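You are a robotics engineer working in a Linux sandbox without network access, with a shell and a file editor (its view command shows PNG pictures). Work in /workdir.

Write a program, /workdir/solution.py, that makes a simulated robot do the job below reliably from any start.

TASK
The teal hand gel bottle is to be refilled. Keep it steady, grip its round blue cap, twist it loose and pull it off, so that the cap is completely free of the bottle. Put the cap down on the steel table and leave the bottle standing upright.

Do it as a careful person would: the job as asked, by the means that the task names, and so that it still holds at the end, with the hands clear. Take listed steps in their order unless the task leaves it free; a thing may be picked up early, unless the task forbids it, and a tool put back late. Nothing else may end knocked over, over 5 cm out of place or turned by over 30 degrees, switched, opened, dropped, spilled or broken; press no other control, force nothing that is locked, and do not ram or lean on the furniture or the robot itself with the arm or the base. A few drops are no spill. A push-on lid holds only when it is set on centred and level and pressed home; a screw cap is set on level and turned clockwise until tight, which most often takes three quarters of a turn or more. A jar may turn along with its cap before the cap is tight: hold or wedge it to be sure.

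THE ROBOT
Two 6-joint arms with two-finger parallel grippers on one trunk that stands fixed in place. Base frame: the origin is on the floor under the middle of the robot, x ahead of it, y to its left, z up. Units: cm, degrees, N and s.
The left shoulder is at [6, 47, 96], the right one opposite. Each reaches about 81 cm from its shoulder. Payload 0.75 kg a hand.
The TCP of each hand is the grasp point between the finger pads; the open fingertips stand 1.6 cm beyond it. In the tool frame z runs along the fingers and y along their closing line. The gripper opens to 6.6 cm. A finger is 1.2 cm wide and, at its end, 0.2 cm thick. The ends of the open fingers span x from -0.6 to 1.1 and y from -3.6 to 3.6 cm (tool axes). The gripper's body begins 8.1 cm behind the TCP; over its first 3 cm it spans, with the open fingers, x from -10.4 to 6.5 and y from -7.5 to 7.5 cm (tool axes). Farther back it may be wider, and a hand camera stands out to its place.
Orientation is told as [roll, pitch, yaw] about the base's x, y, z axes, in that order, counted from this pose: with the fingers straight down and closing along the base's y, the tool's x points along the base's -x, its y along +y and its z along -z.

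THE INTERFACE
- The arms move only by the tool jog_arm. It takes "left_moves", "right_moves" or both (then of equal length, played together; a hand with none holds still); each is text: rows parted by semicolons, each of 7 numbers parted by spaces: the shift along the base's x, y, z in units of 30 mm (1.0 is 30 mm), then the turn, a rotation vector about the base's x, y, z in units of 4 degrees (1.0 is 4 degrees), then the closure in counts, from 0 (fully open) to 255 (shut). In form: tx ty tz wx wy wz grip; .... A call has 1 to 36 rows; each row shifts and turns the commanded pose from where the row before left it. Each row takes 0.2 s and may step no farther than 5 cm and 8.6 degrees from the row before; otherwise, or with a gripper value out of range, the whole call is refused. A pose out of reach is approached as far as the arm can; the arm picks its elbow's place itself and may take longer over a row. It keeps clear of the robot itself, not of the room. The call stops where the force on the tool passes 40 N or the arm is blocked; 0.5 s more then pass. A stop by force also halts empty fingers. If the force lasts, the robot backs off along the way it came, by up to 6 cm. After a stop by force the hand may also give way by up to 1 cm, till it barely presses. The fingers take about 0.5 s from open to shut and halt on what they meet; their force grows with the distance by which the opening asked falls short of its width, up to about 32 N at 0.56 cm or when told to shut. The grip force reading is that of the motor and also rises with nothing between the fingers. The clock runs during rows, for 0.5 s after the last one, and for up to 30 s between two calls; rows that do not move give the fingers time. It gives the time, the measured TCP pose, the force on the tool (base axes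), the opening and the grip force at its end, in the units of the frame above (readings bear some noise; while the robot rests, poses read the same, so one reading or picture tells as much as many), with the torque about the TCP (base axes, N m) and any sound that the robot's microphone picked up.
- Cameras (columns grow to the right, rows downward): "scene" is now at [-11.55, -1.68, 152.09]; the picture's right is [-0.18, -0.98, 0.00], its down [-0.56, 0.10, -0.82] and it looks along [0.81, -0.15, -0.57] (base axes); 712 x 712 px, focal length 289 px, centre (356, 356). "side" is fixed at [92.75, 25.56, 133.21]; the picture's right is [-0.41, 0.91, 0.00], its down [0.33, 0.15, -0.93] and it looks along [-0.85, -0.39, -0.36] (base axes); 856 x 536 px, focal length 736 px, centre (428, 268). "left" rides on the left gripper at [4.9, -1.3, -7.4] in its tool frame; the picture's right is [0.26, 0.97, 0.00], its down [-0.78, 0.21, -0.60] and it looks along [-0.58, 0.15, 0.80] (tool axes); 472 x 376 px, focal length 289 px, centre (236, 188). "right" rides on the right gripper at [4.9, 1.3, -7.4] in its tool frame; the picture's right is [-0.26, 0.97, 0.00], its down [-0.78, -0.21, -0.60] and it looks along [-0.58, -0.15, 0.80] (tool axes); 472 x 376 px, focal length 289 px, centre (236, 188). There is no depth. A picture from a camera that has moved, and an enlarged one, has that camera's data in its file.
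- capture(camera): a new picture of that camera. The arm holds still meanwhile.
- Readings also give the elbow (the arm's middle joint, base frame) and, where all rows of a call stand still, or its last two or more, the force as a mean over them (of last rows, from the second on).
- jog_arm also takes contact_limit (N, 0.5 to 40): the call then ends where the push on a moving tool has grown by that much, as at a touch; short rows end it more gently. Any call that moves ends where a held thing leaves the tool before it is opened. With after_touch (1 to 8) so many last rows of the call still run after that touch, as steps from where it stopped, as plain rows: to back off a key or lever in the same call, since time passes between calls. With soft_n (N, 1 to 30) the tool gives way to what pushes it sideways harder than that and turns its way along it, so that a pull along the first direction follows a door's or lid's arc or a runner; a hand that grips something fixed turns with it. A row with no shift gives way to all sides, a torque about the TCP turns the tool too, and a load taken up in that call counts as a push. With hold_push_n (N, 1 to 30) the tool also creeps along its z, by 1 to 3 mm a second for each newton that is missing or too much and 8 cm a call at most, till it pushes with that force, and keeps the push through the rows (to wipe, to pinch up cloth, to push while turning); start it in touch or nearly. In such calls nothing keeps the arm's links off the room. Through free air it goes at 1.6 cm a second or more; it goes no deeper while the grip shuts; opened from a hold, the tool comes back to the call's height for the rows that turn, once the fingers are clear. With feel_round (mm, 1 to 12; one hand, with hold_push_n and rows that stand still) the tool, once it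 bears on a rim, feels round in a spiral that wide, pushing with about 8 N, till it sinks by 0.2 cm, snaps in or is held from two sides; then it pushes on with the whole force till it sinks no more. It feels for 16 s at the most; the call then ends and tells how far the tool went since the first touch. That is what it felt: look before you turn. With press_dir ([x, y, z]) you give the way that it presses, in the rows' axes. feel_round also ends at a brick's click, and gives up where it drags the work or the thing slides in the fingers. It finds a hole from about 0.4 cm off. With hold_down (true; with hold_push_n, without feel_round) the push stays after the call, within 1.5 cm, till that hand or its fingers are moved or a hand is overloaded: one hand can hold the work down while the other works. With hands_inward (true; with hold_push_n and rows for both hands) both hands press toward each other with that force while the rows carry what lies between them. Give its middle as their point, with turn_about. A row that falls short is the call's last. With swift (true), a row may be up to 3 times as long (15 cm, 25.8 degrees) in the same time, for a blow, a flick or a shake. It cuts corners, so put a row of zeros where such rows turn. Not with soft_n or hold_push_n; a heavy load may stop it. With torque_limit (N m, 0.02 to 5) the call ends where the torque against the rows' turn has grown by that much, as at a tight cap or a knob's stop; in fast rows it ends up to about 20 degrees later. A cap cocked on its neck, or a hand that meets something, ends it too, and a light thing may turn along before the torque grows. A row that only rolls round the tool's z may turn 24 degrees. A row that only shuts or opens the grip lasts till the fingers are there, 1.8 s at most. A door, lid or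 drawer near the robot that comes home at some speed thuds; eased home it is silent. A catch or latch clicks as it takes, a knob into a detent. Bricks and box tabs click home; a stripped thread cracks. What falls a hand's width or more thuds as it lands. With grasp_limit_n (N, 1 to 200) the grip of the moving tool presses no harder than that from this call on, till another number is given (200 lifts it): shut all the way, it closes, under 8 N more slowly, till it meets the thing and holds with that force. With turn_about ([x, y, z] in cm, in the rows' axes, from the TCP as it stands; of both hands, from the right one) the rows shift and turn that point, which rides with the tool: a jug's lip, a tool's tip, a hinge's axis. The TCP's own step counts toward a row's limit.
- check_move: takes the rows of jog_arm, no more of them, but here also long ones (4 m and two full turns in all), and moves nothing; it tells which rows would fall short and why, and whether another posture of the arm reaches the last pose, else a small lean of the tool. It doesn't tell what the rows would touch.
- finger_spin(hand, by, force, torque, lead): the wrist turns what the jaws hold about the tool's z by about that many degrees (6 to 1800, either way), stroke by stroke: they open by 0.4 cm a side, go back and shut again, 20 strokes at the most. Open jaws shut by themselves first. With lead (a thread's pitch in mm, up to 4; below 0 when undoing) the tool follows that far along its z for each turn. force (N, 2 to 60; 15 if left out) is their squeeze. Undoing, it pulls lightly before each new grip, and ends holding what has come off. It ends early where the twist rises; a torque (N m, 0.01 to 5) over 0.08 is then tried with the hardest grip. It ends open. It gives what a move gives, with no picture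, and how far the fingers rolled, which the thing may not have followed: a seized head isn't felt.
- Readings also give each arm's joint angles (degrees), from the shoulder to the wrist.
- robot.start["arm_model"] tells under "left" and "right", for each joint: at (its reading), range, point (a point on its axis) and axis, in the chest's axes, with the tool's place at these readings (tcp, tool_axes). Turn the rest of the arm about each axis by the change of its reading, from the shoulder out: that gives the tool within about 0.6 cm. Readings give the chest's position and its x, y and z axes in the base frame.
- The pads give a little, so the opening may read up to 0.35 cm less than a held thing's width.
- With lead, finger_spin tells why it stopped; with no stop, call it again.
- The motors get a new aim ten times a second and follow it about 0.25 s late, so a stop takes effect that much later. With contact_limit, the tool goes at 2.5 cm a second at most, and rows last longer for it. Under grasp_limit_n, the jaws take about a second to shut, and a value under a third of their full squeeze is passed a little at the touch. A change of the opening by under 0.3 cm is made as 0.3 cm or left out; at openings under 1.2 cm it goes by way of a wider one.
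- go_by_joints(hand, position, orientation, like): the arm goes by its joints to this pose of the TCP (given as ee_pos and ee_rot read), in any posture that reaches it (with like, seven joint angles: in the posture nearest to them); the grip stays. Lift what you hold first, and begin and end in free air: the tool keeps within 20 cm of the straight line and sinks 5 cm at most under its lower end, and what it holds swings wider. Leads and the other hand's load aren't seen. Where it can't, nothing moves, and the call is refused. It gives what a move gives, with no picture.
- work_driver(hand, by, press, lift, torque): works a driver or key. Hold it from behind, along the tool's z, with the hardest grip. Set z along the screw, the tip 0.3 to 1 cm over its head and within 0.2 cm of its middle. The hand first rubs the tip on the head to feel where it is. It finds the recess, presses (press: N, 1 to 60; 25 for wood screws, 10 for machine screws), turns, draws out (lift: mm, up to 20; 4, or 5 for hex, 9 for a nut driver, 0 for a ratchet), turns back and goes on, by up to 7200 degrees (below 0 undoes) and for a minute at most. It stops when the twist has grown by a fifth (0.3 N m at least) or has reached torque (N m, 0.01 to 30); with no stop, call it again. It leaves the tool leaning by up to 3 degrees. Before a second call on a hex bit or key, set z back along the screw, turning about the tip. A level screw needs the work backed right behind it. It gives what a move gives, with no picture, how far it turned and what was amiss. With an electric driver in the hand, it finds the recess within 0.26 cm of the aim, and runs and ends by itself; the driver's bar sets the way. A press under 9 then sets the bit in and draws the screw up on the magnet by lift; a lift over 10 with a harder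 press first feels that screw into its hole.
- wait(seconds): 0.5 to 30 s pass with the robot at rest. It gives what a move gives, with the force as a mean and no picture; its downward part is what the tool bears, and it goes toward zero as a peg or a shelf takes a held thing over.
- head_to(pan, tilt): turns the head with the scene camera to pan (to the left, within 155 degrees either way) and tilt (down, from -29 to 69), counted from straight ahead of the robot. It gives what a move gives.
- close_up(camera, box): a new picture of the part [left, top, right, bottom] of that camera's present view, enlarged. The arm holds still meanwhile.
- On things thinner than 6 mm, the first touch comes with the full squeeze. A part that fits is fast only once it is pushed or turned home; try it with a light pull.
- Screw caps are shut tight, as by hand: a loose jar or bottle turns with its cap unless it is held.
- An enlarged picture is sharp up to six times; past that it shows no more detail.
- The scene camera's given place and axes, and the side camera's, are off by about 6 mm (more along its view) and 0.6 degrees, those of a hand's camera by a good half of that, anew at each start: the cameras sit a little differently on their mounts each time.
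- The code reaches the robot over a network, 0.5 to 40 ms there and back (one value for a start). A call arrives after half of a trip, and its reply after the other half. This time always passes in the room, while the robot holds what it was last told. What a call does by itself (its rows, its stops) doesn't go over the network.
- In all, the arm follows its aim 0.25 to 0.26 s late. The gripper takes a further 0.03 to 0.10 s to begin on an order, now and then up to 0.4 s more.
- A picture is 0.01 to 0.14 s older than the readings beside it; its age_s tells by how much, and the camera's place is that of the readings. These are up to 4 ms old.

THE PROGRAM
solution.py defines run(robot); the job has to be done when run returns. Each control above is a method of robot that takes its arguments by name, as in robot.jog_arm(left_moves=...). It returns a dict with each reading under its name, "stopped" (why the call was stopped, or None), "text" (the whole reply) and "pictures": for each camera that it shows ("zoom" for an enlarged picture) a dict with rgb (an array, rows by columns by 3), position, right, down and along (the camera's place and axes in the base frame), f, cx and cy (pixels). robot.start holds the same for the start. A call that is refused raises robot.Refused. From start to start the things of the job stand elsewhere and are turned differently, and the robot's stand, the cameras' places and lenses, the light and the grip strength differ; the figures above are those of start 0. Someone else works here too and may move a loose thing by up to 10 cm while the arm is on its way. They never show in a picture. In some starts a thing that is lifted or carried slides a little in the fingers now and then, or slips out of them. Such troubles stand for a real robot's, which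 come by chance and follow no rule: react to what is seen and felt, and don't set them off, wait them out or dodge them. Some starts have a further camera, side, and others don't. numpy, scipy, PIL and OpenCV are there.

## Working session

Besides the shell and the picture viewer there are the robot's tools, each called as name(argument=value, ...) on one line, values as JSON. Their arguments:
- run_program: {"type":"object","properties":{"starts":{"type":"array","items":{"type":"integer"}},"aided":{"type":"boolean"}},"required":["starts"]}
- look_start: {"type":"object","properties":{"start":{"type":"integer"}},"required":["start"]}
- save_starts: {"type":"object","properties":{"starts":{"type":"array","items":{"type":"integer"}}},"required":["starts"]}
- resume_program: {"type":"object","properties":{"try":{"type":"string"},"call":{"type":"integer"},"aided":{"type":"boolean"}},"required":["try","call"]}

Start 0 reads:
time: 0.0
left_ee_pos: [26.57, 11.73, 112.25]
left_ee_rot: [0.6, 0.3, 0.0]
left_contact_force: [0.5, -0.7, 1.4]
left_torque: [0.03, 0.0, 0.0]
left_gripper_width: 6.6
left_grasp_force: 0.0
left_joint angles: [59.8, 12.3, 0.0, 61.9, 0.0, 106.5, 59.7]
left_elbow: [12.08, 36.5, 124.0]
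right_ee_pos: [26.76, -11.23, 112.19]
right_ee_rot: [-0.6, 0.4, 0.1]
right_contact_force: [0.0, 0.7, 0.8]
right_torque: [0.06, -0.01, 0.01]
right_gripper_width: 6.6
right_grasp_force: 0.2
right_joint angles: [59.9, 13.5, 0.0, 60.2, 0.0, 107.0, 59.8]
right_elbow: [12.39, -35.91, 123.78]
chest position: [0.0, 0.01, 95.99]
chest axes: [[1.0, 0.0, 0.0], [0.0, 1.0, 0.0], [0.0, 0.0, 1.0]]
head pan, tilt: [-10.4, 34.8]
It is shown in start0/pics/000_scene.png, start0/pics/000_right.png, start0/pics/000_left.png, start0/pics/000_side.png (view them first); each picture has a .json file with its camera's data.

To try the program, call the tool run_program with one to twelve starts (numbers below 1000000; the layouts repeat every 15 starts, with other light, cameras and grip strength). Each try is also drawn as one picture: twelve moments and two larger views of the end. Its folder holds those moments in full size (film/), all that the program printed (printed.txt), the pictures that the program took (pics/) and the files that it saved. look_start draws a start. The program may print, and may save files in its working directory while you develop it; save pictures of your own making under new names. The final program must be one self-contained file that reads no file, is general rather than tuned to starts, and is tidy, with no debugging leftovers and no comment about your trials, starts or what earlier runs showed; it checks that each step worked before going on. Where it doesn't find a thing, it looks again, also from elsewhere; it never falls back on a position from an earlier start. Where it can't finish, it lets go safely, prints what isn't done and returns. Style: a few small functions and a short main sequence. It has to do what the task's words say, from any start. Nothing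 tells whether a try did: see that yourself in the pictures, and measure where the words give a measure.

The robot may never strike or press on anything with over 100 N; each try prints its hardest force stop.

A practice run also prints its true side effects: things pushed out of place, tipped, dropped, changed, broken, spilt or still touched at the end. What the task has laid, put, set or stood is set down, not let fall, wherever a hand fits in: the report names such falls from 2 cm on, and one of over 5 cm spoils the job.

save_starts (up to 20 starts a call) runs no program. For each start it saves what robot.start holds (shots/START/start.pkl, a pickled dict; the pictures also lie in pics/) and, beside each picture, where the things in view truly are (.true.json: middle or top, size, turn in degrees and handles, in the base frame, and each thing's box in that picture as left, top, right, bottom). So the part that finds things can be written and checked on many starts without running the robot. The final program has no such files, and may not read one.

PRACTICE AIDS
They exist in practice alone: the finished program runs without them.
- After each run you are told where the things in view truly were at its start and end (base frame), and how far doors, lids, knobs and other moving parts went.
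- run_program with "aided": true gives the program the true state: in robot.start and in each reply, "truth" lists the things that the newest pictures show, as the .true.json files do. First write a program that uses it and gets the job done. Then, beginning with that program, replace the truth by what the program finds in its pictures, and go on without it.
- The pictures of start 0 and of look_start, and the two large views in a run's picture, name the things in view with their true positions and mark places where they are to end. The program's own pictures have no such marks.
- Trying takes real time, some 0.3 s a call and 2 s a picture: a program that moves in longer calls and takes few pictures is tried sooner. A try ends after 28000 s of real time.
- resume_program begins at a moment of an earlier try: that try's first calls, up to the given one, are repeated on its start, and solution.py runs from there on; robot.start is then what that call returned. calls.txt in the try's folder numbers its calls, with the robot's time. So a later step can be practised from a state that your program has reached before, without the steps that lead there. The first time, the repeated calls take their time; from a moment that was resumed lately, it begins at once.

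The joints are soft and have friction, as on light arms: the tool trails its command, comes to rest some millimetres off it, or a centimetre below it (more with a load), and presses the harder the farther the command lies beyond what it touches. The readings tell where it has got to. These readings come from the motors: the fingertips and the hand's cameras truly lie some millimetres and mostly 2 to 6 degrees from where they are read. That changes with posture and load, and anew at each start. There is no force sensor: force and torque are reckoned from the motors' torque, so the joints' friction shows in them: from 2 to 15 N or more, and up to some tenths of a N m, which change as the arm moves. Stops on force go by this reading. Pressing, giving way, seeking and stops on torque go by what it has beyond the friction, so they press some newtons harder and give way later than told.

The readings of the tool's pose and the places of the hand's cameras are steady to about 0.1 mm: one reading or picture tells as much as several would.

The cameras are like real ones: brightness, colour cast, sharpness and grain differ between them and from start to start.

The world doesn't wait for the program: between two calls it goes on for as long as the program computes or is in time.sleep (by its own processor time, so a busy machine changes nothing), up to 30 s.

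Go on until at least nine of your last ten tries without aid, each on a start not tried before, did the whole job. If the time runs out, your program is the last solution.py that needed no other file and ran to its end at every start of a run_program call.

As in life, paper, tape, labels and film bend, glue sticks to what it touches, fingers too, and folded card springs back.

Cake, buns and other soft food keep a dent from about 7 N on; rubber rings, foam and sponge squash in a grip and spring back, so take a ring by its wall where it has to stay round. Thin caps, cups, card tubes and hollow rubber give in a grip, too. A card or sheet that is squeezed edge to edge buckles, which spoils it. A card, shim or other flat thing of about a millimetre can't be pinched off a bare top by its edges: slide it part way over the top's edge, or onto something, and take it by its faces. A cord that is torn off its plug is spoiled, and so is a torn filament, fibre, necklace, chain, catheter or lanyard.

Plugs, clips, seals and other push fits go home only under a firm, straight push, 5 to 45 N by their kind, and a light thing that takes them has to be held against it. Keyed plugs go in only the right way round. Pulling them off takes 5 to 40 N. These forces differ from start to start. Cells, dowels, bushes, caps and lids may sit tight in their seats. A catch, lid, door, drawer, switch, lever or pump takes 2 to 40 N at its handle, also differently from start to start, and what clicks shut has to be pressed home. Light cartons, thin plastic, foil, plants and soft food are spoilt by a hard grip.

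```bash
cd /workdir; ls -laR . | head -50; cat start0/pics/*.json; nproc; free -g; python3 -c "import cv2, scipy, numpy; print(cv2.__version__, scipy.__version__, numpy.__version__)"
```

```text
.:
total 16
drwxr-xr-x  4 agent agent 4096 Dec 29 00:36 .
drwxr-xr-x 22 root  root  4096 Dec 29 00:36 ..
drwxr-xr-x  2 agent agent 4096 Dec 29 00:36 pics
drwxr-xr-x  3 agent agent 4096 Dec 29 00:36 start0

./pics:
total 8
drwxr-xr-x 2 agent agent 4096 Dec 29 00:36 .
drwxr-xr-x 4 agent agent 4096 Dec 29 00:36 ..

./start0:
total 12
drwxr-xr-x 3 agent agent 4096 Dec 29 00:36 .
drwxr-xr-x 4 agent agent 4096 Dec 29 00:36 ..
drwxr-xr-x 2 agent agent 4096 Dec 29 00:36 pics

./start0/pics:
total 1844
drwxr-xr-x 2 agent agent   4096 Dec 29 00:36 .
drwxr-xr-x 3 agent agent   4096 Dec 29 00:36 ..
-rw-r--r-- 1 agent agent    196 Jan  1  1970 000_left.json
-rw-r--r-- 1 agent agent 221895 Jan  1  1970 000_left.png
-rw-r--r-- 1 agent agent    195 Jan  1  1970 000_right.json
-rw-r--r-- 1 agent agent 244090 Jan  1  1970 000_right.png
-rw-r--r-- 1 agent agent    195 Jan  1  1970 000_scene.json
-rw-r--r-- 1 agent agent 701565 Jan  1  1970 000_scene.png
-rw-r--r-- 1 agent agent    195 Jan  1  1970 000_side.json
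-rw-r--r-- 1 agent agent 685453 Jan  1  1970 000_side.png
{"position": [21.74, 10.35, 119.57], "right": [-0.2562, 0.9666, 0.0106], "down": [0.7783, 0.1997, 0.5952], "along": [0.5732, 0.1608, -0.8035], "f": 289.4, "cx": 236.0, "cy": 188.0, "age_s": 0.046}{"position": [21.92, -9.77, 119.6], "right": [0.2545, 0.967, -0.0124], "down": [0.7792, -0.1975, 0.5948], "along": [0.5728, -0.161, -0.8038], "f": 289.4, "cx": 236.0, "cy": 188.0, "age_s": 0.038}{"position": [-11.55, -1.68, 152.09], "right": [-0.1802, -0.9836, 0.0], "down": [-0.561, 0.1028, -0.8214], "along": [0.808, -0.148, -0.5703], "f": 288.9, "cx": 356.0, "cy": 356.0, "age_s": 0.031}{"position": [92.75, 25.56, 133.21], "right": [-0.4125, 0.911, 0.0], "down": [0.3256, 0.1474, -0.9339], "along": [-0.8508, -0.3852, -0.3575], "f": 736.3, "cx": 428.0, "cy": 268.0, "age_s": 0.072}2
               total        used        free      shared  buff/cache   available
Mem:               3           0           3           0           0           3
Swap:              0           0           0
4.12.0 1.16.1 2.3.5
```

View /workdir/start0/pics/000_scene.png

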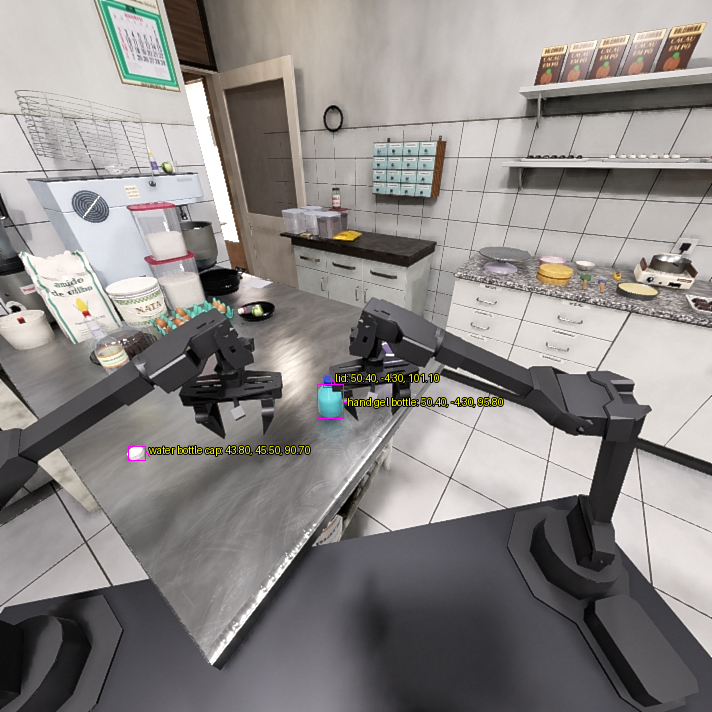

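View /workdir/start0/pics/000_side.png

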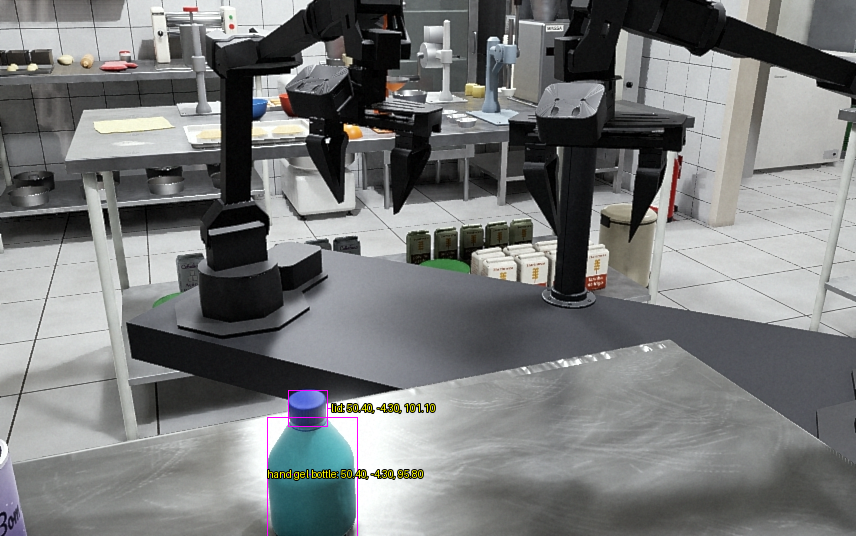

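View /workdir/start0/pics/000_left.png

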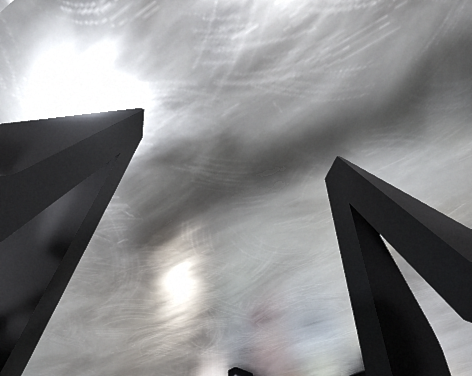

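View /workdir/start0/pics/000_right.png

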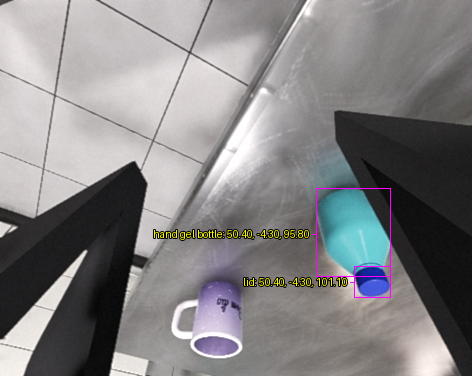

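save_starts(starts=[0,1,2,3,4,5,6,7,8,9,10,11,12,13,14])

```text
shots/0: start.pkl, pics/000_scene.true.json, pics/000_right.true.json, pics/000_left.true.json, pics/000_side.true.json
shots/1: start.pkl, pics/000_scene.true.json, pics/000_right.true.json, pics/000_left.true.json, pics/000_side.true.json
shots/2: start.pkl, pics/000_scene.true.json, pics/000_right.true.json, pics/000_left.true.json, pics/000_side.true.json
shots/3: start.pkl, pics/000_scene.true.json, pics/000_right.true.json, pics/000_left.true.json, pics/000_side.true.json
shots/4: start.pkl, pics/000_scene.true.json, pics/000_right.true.json, pics/000_left.true.json, pics/000_side.true.json
shots/5: start.pkl, pics/000_scene.true.json, pics/000_right.true.json, pics/000_left.true.json, pics/000_side.true.json
shots/6: start.pkl, pics/000_scene.true.json, pics/000_right.true.json, pics/000_left.true.json, pics/000_side.true.json
shots/7: start.pkl, pics/000_scene.true.json, pics/000_right.true.json, pics/000_left.true.json, pics/000_side.true.json
shots/8: start.pkl, pics/000_scene.true.json, pics/000_right.true.json, pics/000_left.true.json, pics/000_side.true.json
shots/9: start.pkl, pics/000_scene.true.json, pics/000_right.true.json, pics/000_left.true.json, pics/000_side.true.json
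shots/10: start.pkl, pics/000_scene.true.json, pics/000_right.true.json, pics/000_left.true.json, pics/000_side.true.json
shots/11: start.pkl, pics/000_scene.true.json, pics/000_right.true.json, pics/000_left.true.json, pics/000_side.true.json
shots/12: start.pkl, pics/000_scene.true.json, pics/000_right.true.json, pics/000_left.true.json, pics/000_side.true.json
shots/13: start.pkl, pics/000_scene.true.json, pics/000_right.true.json, pics/000_left.true.json, pics/000_side.true.json
shots/14: start.pkl, pics/000_scene.true.json, pics/000_right.true.json, pics/000_left.true.json, pics/000_side.true.json
```

```bash
cd /workdir; ls shots/0 shots/0/pics shots/1/pics; cat shots/0/pics/*true.json; python3 - <<'E'
import pickle, numpy as np
np.set_printoptions(precision=3, suppress=True)
s=pickle.load(open('shots/0/start.pkl','rb'))
for k,v in s.items():
    if k=='pictures':
        for c,p in v.items(): print(c,{a:(b.shape if a=='rgb' else b) for a,b in p.items()})
    else: print(k,':',v)
E
```

```text
shots/0:
pics
start.pkl

shots/0/pics:
000_left.json
000_left.png
000_left.true.json
000_right.json
000_right.png
000_right.true.json
000_scene.json
000_scene.png
000_scene.true.json
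000_side.json
000_side.png
000_side.true.json

shots/1/pics:
000_left.json
000_left.png
000_left.true.json
000_right.json
000_right.png
000_right.true.json
000_scene.json
000_scene.png
000_scene.true.json
000_side.json
000_side.png
000_side.true.json
{"time_s": 0.0, "things": [{"name": "hand gel bottle", "centre": [50.4, -4.3, 95.8], "size": [7.1, 7.1, 11.6], "yaw": -51.0, "tilt": 0, "foot_top_z": [90.0, 101.6]}, {"name": "lid", "centre": [50.4, -4.3, 101.1], "size": [3.0, 3.0, 1.6], "yaw": -51.0, "tilt": 0, "foot_top_z": [100.3, 101.9]}, {"name": "water bottle cap", "centre": [43.8, 45.5, 90.7], "size": [3.2, 3.2, 1.4], "yaw": -45.0, "tilt": 0, "foot_top_z": [90.0, 91.4]}]}{"time_s": 0.0, "things": [{"name": "hand gel bottle", "centre": [50.4, -4.3, 95.8], "size": [7.1, 7.1, 11.6], "yaw": -51.0, "tilt": 0, "foot_top_z": [90.0, 101.6], "box": [316, 188, 390, 276]}, {"name": "lid", "centre": [50.4, -4.3, 101.1], "size": [3.0, 3.0, 1.6], "yaw": -51.0, "tilt": 0, "foot_top_z": [100.3, 101.9], "box": [354, 266, 390, 297]}, {"name": "water bottle cap", "centre": [43.8, 45.5, 90.7], "size": [3.2, 3.2, 1.4], "yaw": -45.0, "tilt": 0, "foot_top_z": [90.0, 91.4]}]}{"time_s": 0.0, "things": [{"name": "hand gel bottle", "centre": [50.4, -4.3, 95.8], "size": [7.1, 7.1, 11.6], "yaw": -51.0, "tilt": 0, "foot_top_z": [90.0, 101.6], "box": [317, 384, 343, 418]}, {"name": "lid", "centre": [50.4, -4.3, 101.1], "size": [3.0, 3.0, 1.6], "yaw": -51.0, "tilt": 0, "foot_top_z": [100.3, 101.9], "box": [323, 375, 331, 387]}, {"name": "water bottle cap", "centre": [43.8, 45.5, 90.7], "size": [3.2, 3.2, 1.4], "yaw": -45.0, "tilt": 0, "foot_top_z": [90.0, 91.4], "box": [128, 446, 145, 460]}]}{"time_s": 0.0, "things": [{"name": "hand gel bottle", "centre": [50.4, -4.3, 95.8], "size": [7.1, 7.1, 11.6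], "yaw": -51.0, "tilt": 0, "foot_top_z": [90.0, 101.6], "box": [267, 417, 357, 536]}, {"name": "lid", "centre": [50.4, -4.3, 101.1], "size": [3.0, 3.0, 1.6], "yaw": -51.0, "tilt": 0, "foot_top_z": [100.3, 101.9], "box": [288, 390, 327, 426]}, {"name": "water bottle cap", "centre": [43.8, 45.5, 90.7], "size": [3.2, 3.2, 1.4], "yaw": -45.0, "tilt": 0, "foot_top_z": [90.0, 91.4]}]}stopped : None
text : time: 0.0
left_ee_pos: [26.57, 11.73, 112.25]
left_ee_rot: [0.6, 0.3, 0.0]
left_contact_force: [0.5, -0.7, 1.4]
left_torque: [0.03, 0.0, 0.0]
left_gripper_width: 6.6
left_grasp_force: 0.0
left_joint angles: [59.8, 12.3, 0.0, 61.9, 0.0, 106.5, 59.7]
left_elbow: [12.08, 36.5, 124.0]
right_ee_pos: [26.76, -11.23, 112.19]
right_ee_rot: [-0.6, 0.4, 0.1]
right_contact_force: [0.0, 0.7, 0.8]
right_torque: [0.06, -0.01, 0.01]
right_gripper_width: 6.6
right_grasp_force: 0.2
right_joint angles: [59.9, 13.5, 0.0, 60.2, 0.0, 107.0, 59.8]
right_elbow: [12.39, -35.91, 123.78]
chest position: [0.0, 0.01, 95.99]
chest axes: [[1.0, 0.0, 0.0], [0.0, 1.0, 0.0], [0.0, 0.0, 1.0]]
head pan, tilt: [-10.4, 34.8]
time : 0.0
left_ee_pos : [26.57, 11.73, 112.25]
left_ee_rot : [0.6, 0.3, 0.0]
left_contact_force : [0.5, -0.7, 1.4]
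left_torque : [0.03, 0.0, 0.0]
left_gripper_width : 6.6
left_grasp_force : 0.0
left_joint angles : [59.8, 12.3, 0.0, 61.9, 0.0, 106.5, 59.7]
left_elbow : [12.08, 36.5, 124.0]
right_ee_pos : [26.76, -11.23, 112.19]
right_ee_rot : [-0.6, 0.4, 0.1]
right_contact_force : [0.0, 0.7, 0.8]
right_torque : [0.06, -0.01, 0.01]
right_gripper_width : 6.6
right_grasp_force : 0.2
right_joint angles : [59.9, 13.5, 0.0, 60.2, 0.0, 107.0, 59.8]
right_elbow : [12.39, -35.91, 123.78]
chest position : [0.0, 0.01, 95.99]
chest axes : [[1.0, 0.0, 0.0], [0.0, 1.0, 0.0], [0.0, 0.0, 1.0]]
head pan, tilt : [-10.4, 34.8]
scene {'position': array([-11.55,  -1.68, 152.09]), 'right': array([-0.18 , -0.984,  0.   ]), 'down': array([-0.561,  0.103, -0.821]), 'along': array([ 0.808, -0.148, -0.57 ]), 'f': 288.9, 'cx': 356.0, 'cy': 356.0, 'age_s': 0.031, 'rgb': (712, 712, 3)}
right {'position': array([ 21.92,  -9.77, 119.6 ]), 'right': array([ 0.255,  0.967, -0.012]), 'down': array([ 0.779, -0.198,  0.595]), 'along': array([ 0.573, -0.161, -0.804]), 'f': 289.4, 'cx': 236.0, 'cy': 188.0, 'age_s': 0.038, 'rgb': (376, 472, 3)}
left {'position': array([ 21.74,  10.35, 119.57]), 'right': array([-0.256,  0.967,  0.011]), 'down': array([0.778, 0.2  , 0.595]), 'along': array([ 0.573,  0.161, -0.803]), 'f': 289.4, 'cx': 236.0, 'cy': 188.0, 'age_s': 0.046, 'rgb': (376, 472, 3)}
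side {'position': array([ 92.75,  25.56, 133.21]), 'right': array([-0.412,  0.911,  0.   ]), 'down': array([ 0.326,  0.147, -0.934]), 'along': array([-0.851, -0.385, -0.357]), 'f': 736.3, 'cx': 428.0, 'cy': 268.0, 'age_s': 0.072, 'rgb': (536, 856, 3)}
arm_model : {'left': {'at': [59.76, 12.28, 0.0, 61.91, 0.02, 106.48, 59.69], 'range': [[-175.0, 175.0], [-104.0, 70.0], [0.0, 0.0], [2.0, 178.0], [-175.0, 175.0], [-105.0, 126.0], [-175.0, 175.0]], 'point': [[6.0, 47.0, -4.8], [6.0, 47.0, 0.0], [6.0, 47.0, 0.0], [12.14, 36.46, 28.05], [21.84, 19.84, 33.49], [26.68, 11.52, 36.22], [26.62, 11.63, 25.74]], 'axis': [[0.0, 0.0, -1.0], [0.8639, 0.5036, 0.0], [0.0, 0.0, 0.0], [0.8639, 0.5036, 0.0], [-0.4846, 0.8312, -0.2724], [0.864, 0.5036, -0.0003], [0.0062, -0.01, 0.9999]], 'slides': [False, False, False, False, False, False, False], 'tcp': [26.57, 11.72, 16.25], 'tool_axes': [[-1.0, 0.0005, 0.0054], [0.0006, 1.0, 0.01], [-0.0054, 0.01, -0.9999]]}, 'right': {'at': [59.85, 13.53, 0.0, 60.23, 0.03, 106.99, 59.76], 'range': [[-175.0, 175.0], [-104.0, 70.0], [0.0, 0.0], [2.0, 178.0], [-175.0, 175.0], [-105.0, 126.0], [-175.0, 175.0]], 'point': [[6.0, -47.0, -4.81], [6.0, -47.0, 0.0], [6.0, -47.0, 0.0], [12.43, -35.92, 27.77], [22.08, -19.32, 33.37], [26.9, -11.02, 36.16], [26.83, -11.13, 25.69]], 'axis': [[0.0, 0.0, 1.0], [-0.8647, 0.5022, 0.0], [0.0, 0.0, 0.0], [-0.8647, 0.5022, 0.0], [0.4822, 0.8302, 0.2796], [-0.8648, 0.5021, 0.0005], [-0.007, -0.0112, -0.9999]], 'slides': [False, False, False, False, False, False, False], 'tcp': [26.77, -11.24, 16.19], 'tool_axes': [[-1.0, -0.0009, 0.0062], [-0.001, 0.9999, -0.0112], [-0.0062, -0.0112, -0.9999]]}}
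```

```bash
cd /workdir; python3 - <<'E'
import pickle, numpy as np, json, cv2
for i in range(15):
    s=pickle.load(open(f'shots/{i}/start.pkl','rb'))
    t=json.load(open(f'shots/{i}/pics/000_scene.true.json'))
    print(i,s['head pan, tilt'],s['left_ee_pos'],s['right_ee_pos'],s['chest position'],s['pictures']['scene']['position'],s['pictures']['scene']['f'], s['pictures'].keys(), s['pictures']['side']['position'] if 'side' in s['pictures'] else None)
    for th in t['things']: print('    ',th)
ims=[pickle.load(open(f'shots/{i}/start.pkl','rb'))['pictures']['scene']['rgb'] for i in range(15)]
for k in range(0,15,4):
    g=ims[k:k+4]
    while len(g)<4: g.append(np.zeros_like(g[0]))
    m=np.vstack([np.hstack(g[:2]),np.hstack(g[2:])])
    cv2.imwrite(f'/tmp/m{k//4}.png',m[...,::-1])
E
```

```text
0 [-10.4, 34.8] [26.57, 11.73, 112.25] [26.76, -11.23, 112.19] [0.0, 0.01, 95.99] [-11.55  -1.68 152.09] 288.9 dict_keys(['scene', 'right', 'left', 'side']) [ 92.75  25.56 133.21]
     {'name': 'hand gel bottle', 'centre': [50.4, -4.3, 95.8], 'size': [7.1, 7.1, 11.6], 'yaw': -51.0, 'tilt': 0, 'foot_top_z': [90.0, 101.6], 'box': [317, 384, 343, 418]}
     {'name': 'lid', 'centre': [50.4, -4.3, 101.1], 'size': [3.0, 3.0, 1.6], 'yaw': -51.0, 'tilt': 0, 'foot_top_z': [100.3, 101.9], 'box': [323, 375, 331, 387]}
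     {'name': 'water bottle cap', 'centre': [43.8, 45.5, 90.7], 'size': [3.2, 3.2, 1.4], 'yaw': -45.0, 'tilt': 0, 'foot_top_z': [90.0, 91.4], 'box': [128, 446, 145, 460]}
1 [-11.4, 32.2] [26.33, 12.26, 114.42] [27.12, -10.28, 112.15] [0.01, -0.01, 96.01] [-11.44  -1.87 152.51] 313.6 dict_keys(['scene', 'right', 'left', 'side']) [ 91.63 -24.48 137.51]
     {'name': 'hand gel bottle', 'centre': [48.5, -0.7, 95.8], 'size': [7.1, 7.1, 11.6], 'yaw': 96.0, 'tilt': 0, 'foot_top_z': [90.0, 101.6], 'box': [288, 409, 318, 448]}
     {'name': 'lid', 'centre': [48.5, -0.7, 101.1], 'size': [3.0, 3.0, 1.6], 'yaw': 96.0, 'tilt': 0, 'foot_top_z': [100.3, 101.9], 'box': [294, 401, 307, 413]}
     {'name': 'water bottle cap', 'centre': [47.4, 42.0, 90.7], 'size': [3.2, 3.2, 1.4], 'yaw': -45.0, 'tilt': 0, 'foot_top_z': [90.0, 91.4], 'box': [114, 462, 132, 477]}
2 [-4.0, 39.2] [30.04, 18.87, 112.3] [28.24, -6.76, 112.16] [0.0, -0.01, 96.01] [-11.71  -0.64 151.38] 268.2 dict_keys(['scene', 'right', 'left', 'side']) [ 87.25  23.28 135.62]
     {'name': 'hand gel bottle', 'centre': [41.2, 5.5, 95.8], 'size': [7.1, 7.1, 11.6], 'yaw': 165.0, 'tilt': 0, 'foot_top_z': [90.0, 101.6], 'box': [311, 379, 337, 413]}
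     {'name': 'lid', 'centre': [41.2, 5.5, 101.1], 'size': [3.0, 3.0, 1.6], 'yaw': 165.0, 'tilt': 0, 'foot_top_z': [100.3, 101.9], 'box': [316, 371, 328, 383]}
     {'name': 'water bottle cap', 'centre': [47.4, 42.0, 90.7], 'size': [3.2, 3.2, 1.4], 'yaw': -45.0, 'tilt': 0, 'foot_top_z': [90.0, 91.4], 'box': [199, 388, 212, 399]}
     {'name': 'purple mug', 'centre': [62.4, -25.4, 94.6], 'size': [11.5, 7.6, 9.1], 'yaw': -107.0, 'tilt': 0, 'foot_top_z': [90.0, 99.1], 'handles': [[60.9, -30.2, 95.2]], 'box': [405, 339, 429, 360]}
3 [9.1, 50.3] [31.74, 27.34, 112.36] [30.09, -47.0, 115.82] [0.0, -0.01, 95.98] [-12.65   1.29 149.59] 281.7 dict_keys(['scene', 'right', 'left', 'side']) [106.17 -18.49 142.59]
     {'name': 'hand gel bottle', 'centre': [39.8, 9.0, 95.8], 'size': [7.1, 7.1, 11.6], 'yaw': -107.0, 'tilt': 0, 'foot_top_z': [90.0, 101.6], 'box': [349, 320, 376, 355]}
     {'name': 'lid', 'centre': [39.8, 9.0, 101.1], 'size': [3.0, 3.0, 1.6], 'yaw': -107.0, 'tilt': 0, 'foot_top_z': [100.3, 101.9], 'box': [357, 311, 369, 323]}
     {'name': 'water bottle cap', 'centre': [47.4, 42.0, 90.7], 'size': [3.2, 3.2, 1.4], 'yaw': -45.0, 'tilt': 0, 'foot_top_z': [90.0, 91.4], 'box': [256, 310, 268, 320]}
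4 [16.3, 47.4] [29.59, 19.57, 112.23] [28.38, -6.22, 112.19] [-0.01, -0.0, 96.01] [-12.71   2.34 150.13] 365.4 dict_keys(['scene', 'right', 'left', 'side']) [ 80.08  30.56 133.17]
     {'name': 'hand gel bottle', 'centre': [32.3, 3.3, 95.8], 'size': [7.1, 7.1, 11.6], 'yaw': 58.0, 'tilt': 0, 'foot_top_z': [90.0, 101.6], 'box': [403, 366, 443, 416]}
     {'name': 'lid', 'centre': [32.3, 3.3, 101.1], 'size': [3.0, 3.0, 1.6], 'yaw': 58.0, 'tilt': 0, 'foot_top_z': [100.3, 101.9], 'box': [419, 356, 437, 374]}
     {'name': 'purple mug', 'centre': [54.8, -17.8, 94.6], 'size': [11.5, 7.6, 9.1], 'yaw': -107.0, 'tilt': 0, 'foot_top_z': [90.0, 99.1], 'handles': [[53.3, -22.6, 95.2]], 'box': [504, 310, 561, 354]}
     {'name': 'water bottle cap', 'centre': [43.8, 45.5, 90.7], 'size': [3.2, 3.2, 1.4], 'yaw': -45.0, 'tilt': 0, 'foot_top_z': [90.0, 91.4], 'box': [250, 316, 264, 329]}
5 [14.6, 46.4] [30.89, 17.41, 115.79] [27.39, -9.55, 112.2] [-0.01, -0.01, 96.01] [-12.55   2.12 150.28] 290.4 dict_keys(['scene', 'right', 'left', 'side']) [ 89.24 -40.01 120.84]
     {'name': 'hand gel bottle', 'centre': [52.0, 2.2, 95.8], 'size': [7.1, 7.1, 11.6], 'yaw': -26.0, 'tilt': 0, 'foot_top_z': [90.0, 101.6], 'box': [398, 315, 426, 351]}
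     {'name': 'lid', 'centre': [52.0, 2.2, 101.1], 'size': [3.0, 3.0, 1.6], 'yaw': -26.0, 'tilt': 0, 'foot_top_z': [100.3, 101.9], 'box': [410, 308, 421, 319]}
     {'name': 'water bottle cap', 'centre': [54.4, 42.0, 90.7], 'size': [3.2, 3.2, 1.4], 'yaw': -45.0, 'tilt': 0, 'foot_top_z': [90.0, 91.4], 'box': [283, 312, 294, 321]}
6 [4.0, 37.5] [29.6, 19.49, 112.33] [30.07, -47.02, 115.83] [0.02, -0.01, 95.98] [-11.6    0.64 151.65] 342.8 dict_keys(['scene', 'right', 'left', 'side']) [ 92.2  -61.97 128.45]
     {'name': 'hand gel bottle', 'centre': [40.8, 10.8, 95.8], 'size': [7.1, 7.1, 11.6], 'yaw': 171.0, 'tilt': 0, 'foot_top_z': [90.0, 101.6], 'box': [304, 398, 338, 442]}
     {'name': 'lid', 'centre': [40.8, 10.8, 101.1], 'size': [3.0, 3.0, 1.6], 'yaw': 171.0, 'tilt': 0, 'foot_top_z': [100.3, 101.9], 'box': [312, 387, 327, 402]}
     {'name': 'water bottle cap', 'centre': [47.4, 42.0, 90.7], 'size': [3.2, 3.2, 1.4], 'yaw': -45.0, 'tilt': 0, 'foot_top_z': [90.0, 91.4], 'box': [193, 395, 208, 407]}
     {'name': 'purple mug', 'centre': [58.6, -21.7, 94.6], 'size': [11.5, 7.6, 9.1], 'yaw': -107.0, 'tilt': 0, 'foot_top_z': [90.0, 99.1], 'handles': [[57.2, -26.5, 95.2]], 'box': [432, 347, 480, 392]}
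7 [16.7, 32.9] [28.8, 20.67, 116.12] [30.05, -47.05, 115.83] [0.01, 0.0, 95.99] [-11.69   2.7  152.4 ] 298.4 dict_keys(['scene', 'right', 'left', 'side']) [ 85.08  50.22 130.86]
     {'name': 'hand gel bottle', 'centre': [46.1, 11.5, 95.8], 'size': [7.1, 7.1, 11.6], 'yaw': 48.0, 'tilt': 0, 'foot_top_z': [90.0, 101.6], 'box': [376, 405, 404, 442]}
     {'name': 'lid', 'centre': [46.1, 11.5, 101.1], 'size': [3.0, 3.0, 1.6], 'yaw': 47.0, 'tilt': 0, 'foot_top_z': [100.3, 101.9], 'box': [385, 396, 397, 408]}
     {'name': 'water bottle cap', 'centre': [47.4, 42.0, 90.7], 'size': [3.2, 3.2, 1.4], 'yaw': -45.0, 'tilt': 0, 'foot_top_z': [90.0, 91.4], 'box': [285, 400, 296, 410]}
8 [8.6, 41.0] [26.77, 11.33, 114.57] [27.39, -9.55, 112.22] [0.01, 0.01, 96.0] [-11.93   1.33 151.09] 302.1 dict_keys(['scene', 'right', 'left', 'side']) [ 94.58  35.19 121.85]
     {'name': 'hand gel bottle', 'centre': [51.5, 0.9, 95.8], 'size': [7.1, 7.1, 11.6], 'yaw': 110.0, 'tilt': 0, 'foot_top_z': [90.0, 101.6], 'box': [380, 345, 407, 381]}
     {'name': 'lid', 'centre': [51.5, 0.9, 101.1], 'size': [3.0, 3.0, 1.6], 'yaw': 110.0, 'tilt': 0, 'foot_top_z': [100.3, 101.9], 'box': [390, 337, 401, 349]}
     {'name': 'water bottle cap', 'centre': [50.9, 38.5, 90.7], 'size': [3.2, 3.2, 1.4], 'yaw': -45.0, 'tilt': 0, 'foot_top_z': [90.0, 91.4], 'box': [262, 354, 274, 364]}
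9 [-4.3, 46.9] [26.69, 11.46, 114.2] [26.87, -10.97, 112.18] [0.01, -0.01, 95.98] [-12.36  -0.63 150.2 ] 364.7 dict_keys(['scene', 'right', 'left', 'side']) [ 92.25 -12.76 137.13]
     {'name': 'hand gel bottle', 'centre': [47.0, 4.4, 95.8], 'size': [7.1, 7.1, 11.6], 'yaw': -143.0, 'tilt': 0, 'foot_top_z': [90.0, 101.6], 'box': [302, 315, 336, 359]}
     {'name': 'lid', 'centre': [47.0, 4.4, 101.1], 'size': [3.0, 3.0, 1.6], 'yaw': -143.0, 'tilt': 0, 'foot_top_z': [100.3, 101.9], 'box': [309, 304, 324, 319]}
10 [-1.5, 42.7] [39.67, 46.96, 111.88] [31.01, -28.15, 112.31] [0.01, -0.01, 95.98] [-11.96  -0.23 150.83] 294.2 dict_keys(['scene', 'right', 'left', 'side']) [ 90.16 -51.82 134.61]
     {'name': 'hand gel bottle', 'centre': [48.3, -17.9, 95.8], 'size': [7.1, 7.1, 11.6], 'yaw': 123.0, 'tilt': 0, 'foot_top_z': [90.0, 101.6], 'box': [399, 339, 427, 375]}
     {'name': 'lid', 'centre': [48.3, -17.9, 101.1], 'size': [3.0, 3.0, 1.6], 'yaw': 123.0, 'tilt': 0, 'foot_top_z': [100.3, 101.9], 'box': [410, 331, 422, 343]}
     {'name': 'purple mug', 'centre': [31.2, -62.9, 94.6], 'size': [11.5, 7.6, 9.1], 'yaw': -152.0, 'tilt': 0, 'foot_top_z': [90.0, 99.1], 'handles': [[26.7, -65.2, 95.2]], 'box': [576, 371, 641, 420]}
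11 [-9.5, 40.9] [26.74, 11.3, 112.21] [26.44, -11.96, 112.2] [-0.0, 0.0, 96.02] [-11.95  -1.48 151.11] 300.8 dict_keys(['scene', 'right', 'left', 'side']) [ 89.85 -34.47 133.81]
     {'name': 'hand gel bottle', 'centre': [51.0, 1.8, 95.8], 'size': [7.1, 7.1, 11.6], 'yaw': -75.0, 'tilt': 0, 'foot_top_z': [90.0, 101.6], 'box': [296, 350, 323, 385]}
     {'name': 'lid', 'centre': [51.0, 1.8, 101.1], 'size': [3.0, 3.0, 1.6], 'yaw': -75.0, 'tilt': 0, 'foot_top_z': [100.3, 101.9], 'box': [301, 342, 313, 353]}
     {'name': 'water bottle cap', 'centre': [47.4, 42.0, 90.7], 'size': [3.2, 3.2, 1.4], 'yaw': -45.0, 'tilt': 0, 'foot_top_z': [90.0, 91.4], 'box': [151, 395, 166, 408]}
12 [-3.8, 38.2] [28.31, 6.28, 112.1] [27.16, -22.75, 115.02] [-0.01, -0.01, 96.01] [-11.64  -0.61 151.54] 339.7 dict_keys(['scene', 'right', 'left', 'side']) [ 74.05  43.41 136.82]
     {'name': 'hand gel bottle', 'centre': [55.2, -12.6, 95.8], 'size': [7.1, 7.1, 11.6], 'yaw': -55.0, 'tilt': 0, 'foot_top_z': [90.0, 101.6], 'box': [369, 351, 397, 389]}
     {'name': 'lid', 'centre': [55.2, -12.6, 101.1], 'size': [3.0, 3.0, 1.6], 'yaw': -55.0, 'tilt': 0, 'foot_top_z': [100.3, 101.9], 'box': [378, 341, 391, 353]}
13 [-16.6, 47.4] [39.65, 47.08, 111.88] [36.0, -34.96, 112.35] [0.0, -0.01, 96.0] [-12.71  -2.39 150.14] 334.9 dict_keys(['scene', 'right', 'left', 'side']) [ 74.98  79.04 135.08]
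     {'name': 'hand gel bottle', 'centre': [48.4, -16.9, 95.8], 'size': [7.1, 7.1, 11.6], 'yaw': -135.0, 'tilt': 0, 'foot_top_z': [90.0, 101.6], 'box': [329, 303, 358, 343]}
     {'name': 'water bottle cap', 'centre': [43.8, 45.6, 90.7], 'size': [3.2, 3.2, 1.4], 'yaw': -45.0, 'tilt': 0, 'foot_top_z': [90.0, 91.4], 'box': [54, 393, 75, 409]}
     {'name': 'lid', 'centre': [48.4, -16.9, 101.1], 'size': [3.0, 3.0, 1.6], 'yaw': -135.0, 'tilt': 0, 'foot_top_z': [100.3, 101.9], 'box': [337, 293, 350, 306]}
     {'name': 'purple mug', 'centre': [65.1, -35.4, 94.6], 'size': [11.5, 7.6, 9.1], 'yaw': -107.0, 'tilt': 0, 'foot_top_z': [90.0, 99.1], 'handles': [[63.6, -40.2, 95.2]], 'box': [371, 252, 411, 293]}
     {'name': 'water bottle', 'centre': [72.4, 58.9, 100.6], 'size': [6.5, 6.3, 21.2], 'yaw': -53.0, 'tilt': 0, 'foot_top_z': [90.0, 111.1], 'box': [0, 264, 54, 334]}
14 [1.3, 36.2] [30.88, 17.46, 112.27] [27.37, -9.54, 112.19] [0.0, 0.0, 96.01] [-11.49   0.21 151.85] 287.5 dict_keys(['scene', 'right', 'left', 'side']) [ 80.31 -50.71 120.85]
     {'name': 'hand gel bottle', 'centre': [52.4, 1.2, 95.8], 'size': [7.1, 7.1, 11.6], 'yaw': 160.0, 'tilt': 0, 'foot_top_z': [90.0, 101.6], 'box': [344, 367, 368, 401]}
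     {'name': 'lid', 'centre': [52.4, 1.2, 101.1], 'size': [3.0, 3.0, 1.6], 'yaw': 160.0, 'tilt': 0, 'foot_top_z': [100.3, 101.9], 'box': [351, 359, 361, 370]}
     {'name': 'water bottle cap', 'centre': [47.4, 42.0, 90.7], 'size': [3.2, 3.2, 1.4], 'yaw': -45.0, 'tilt': 0, 'foot_top_z': [90.0, 91.4], 'box': [208, 396, 221, 407]}
     {'name': 'purple mug', 'centre': [64.2, -27.2, 94.6], 'size': [11.5, 7.6, 9.1], 'yaw': -107.0, 'tilt': 0, 'foot_top_z': [90.0, 99.1], 'handles': [[62.8, -32.1, 95.2]], 'box': [433, 339, 456, 375]}
```

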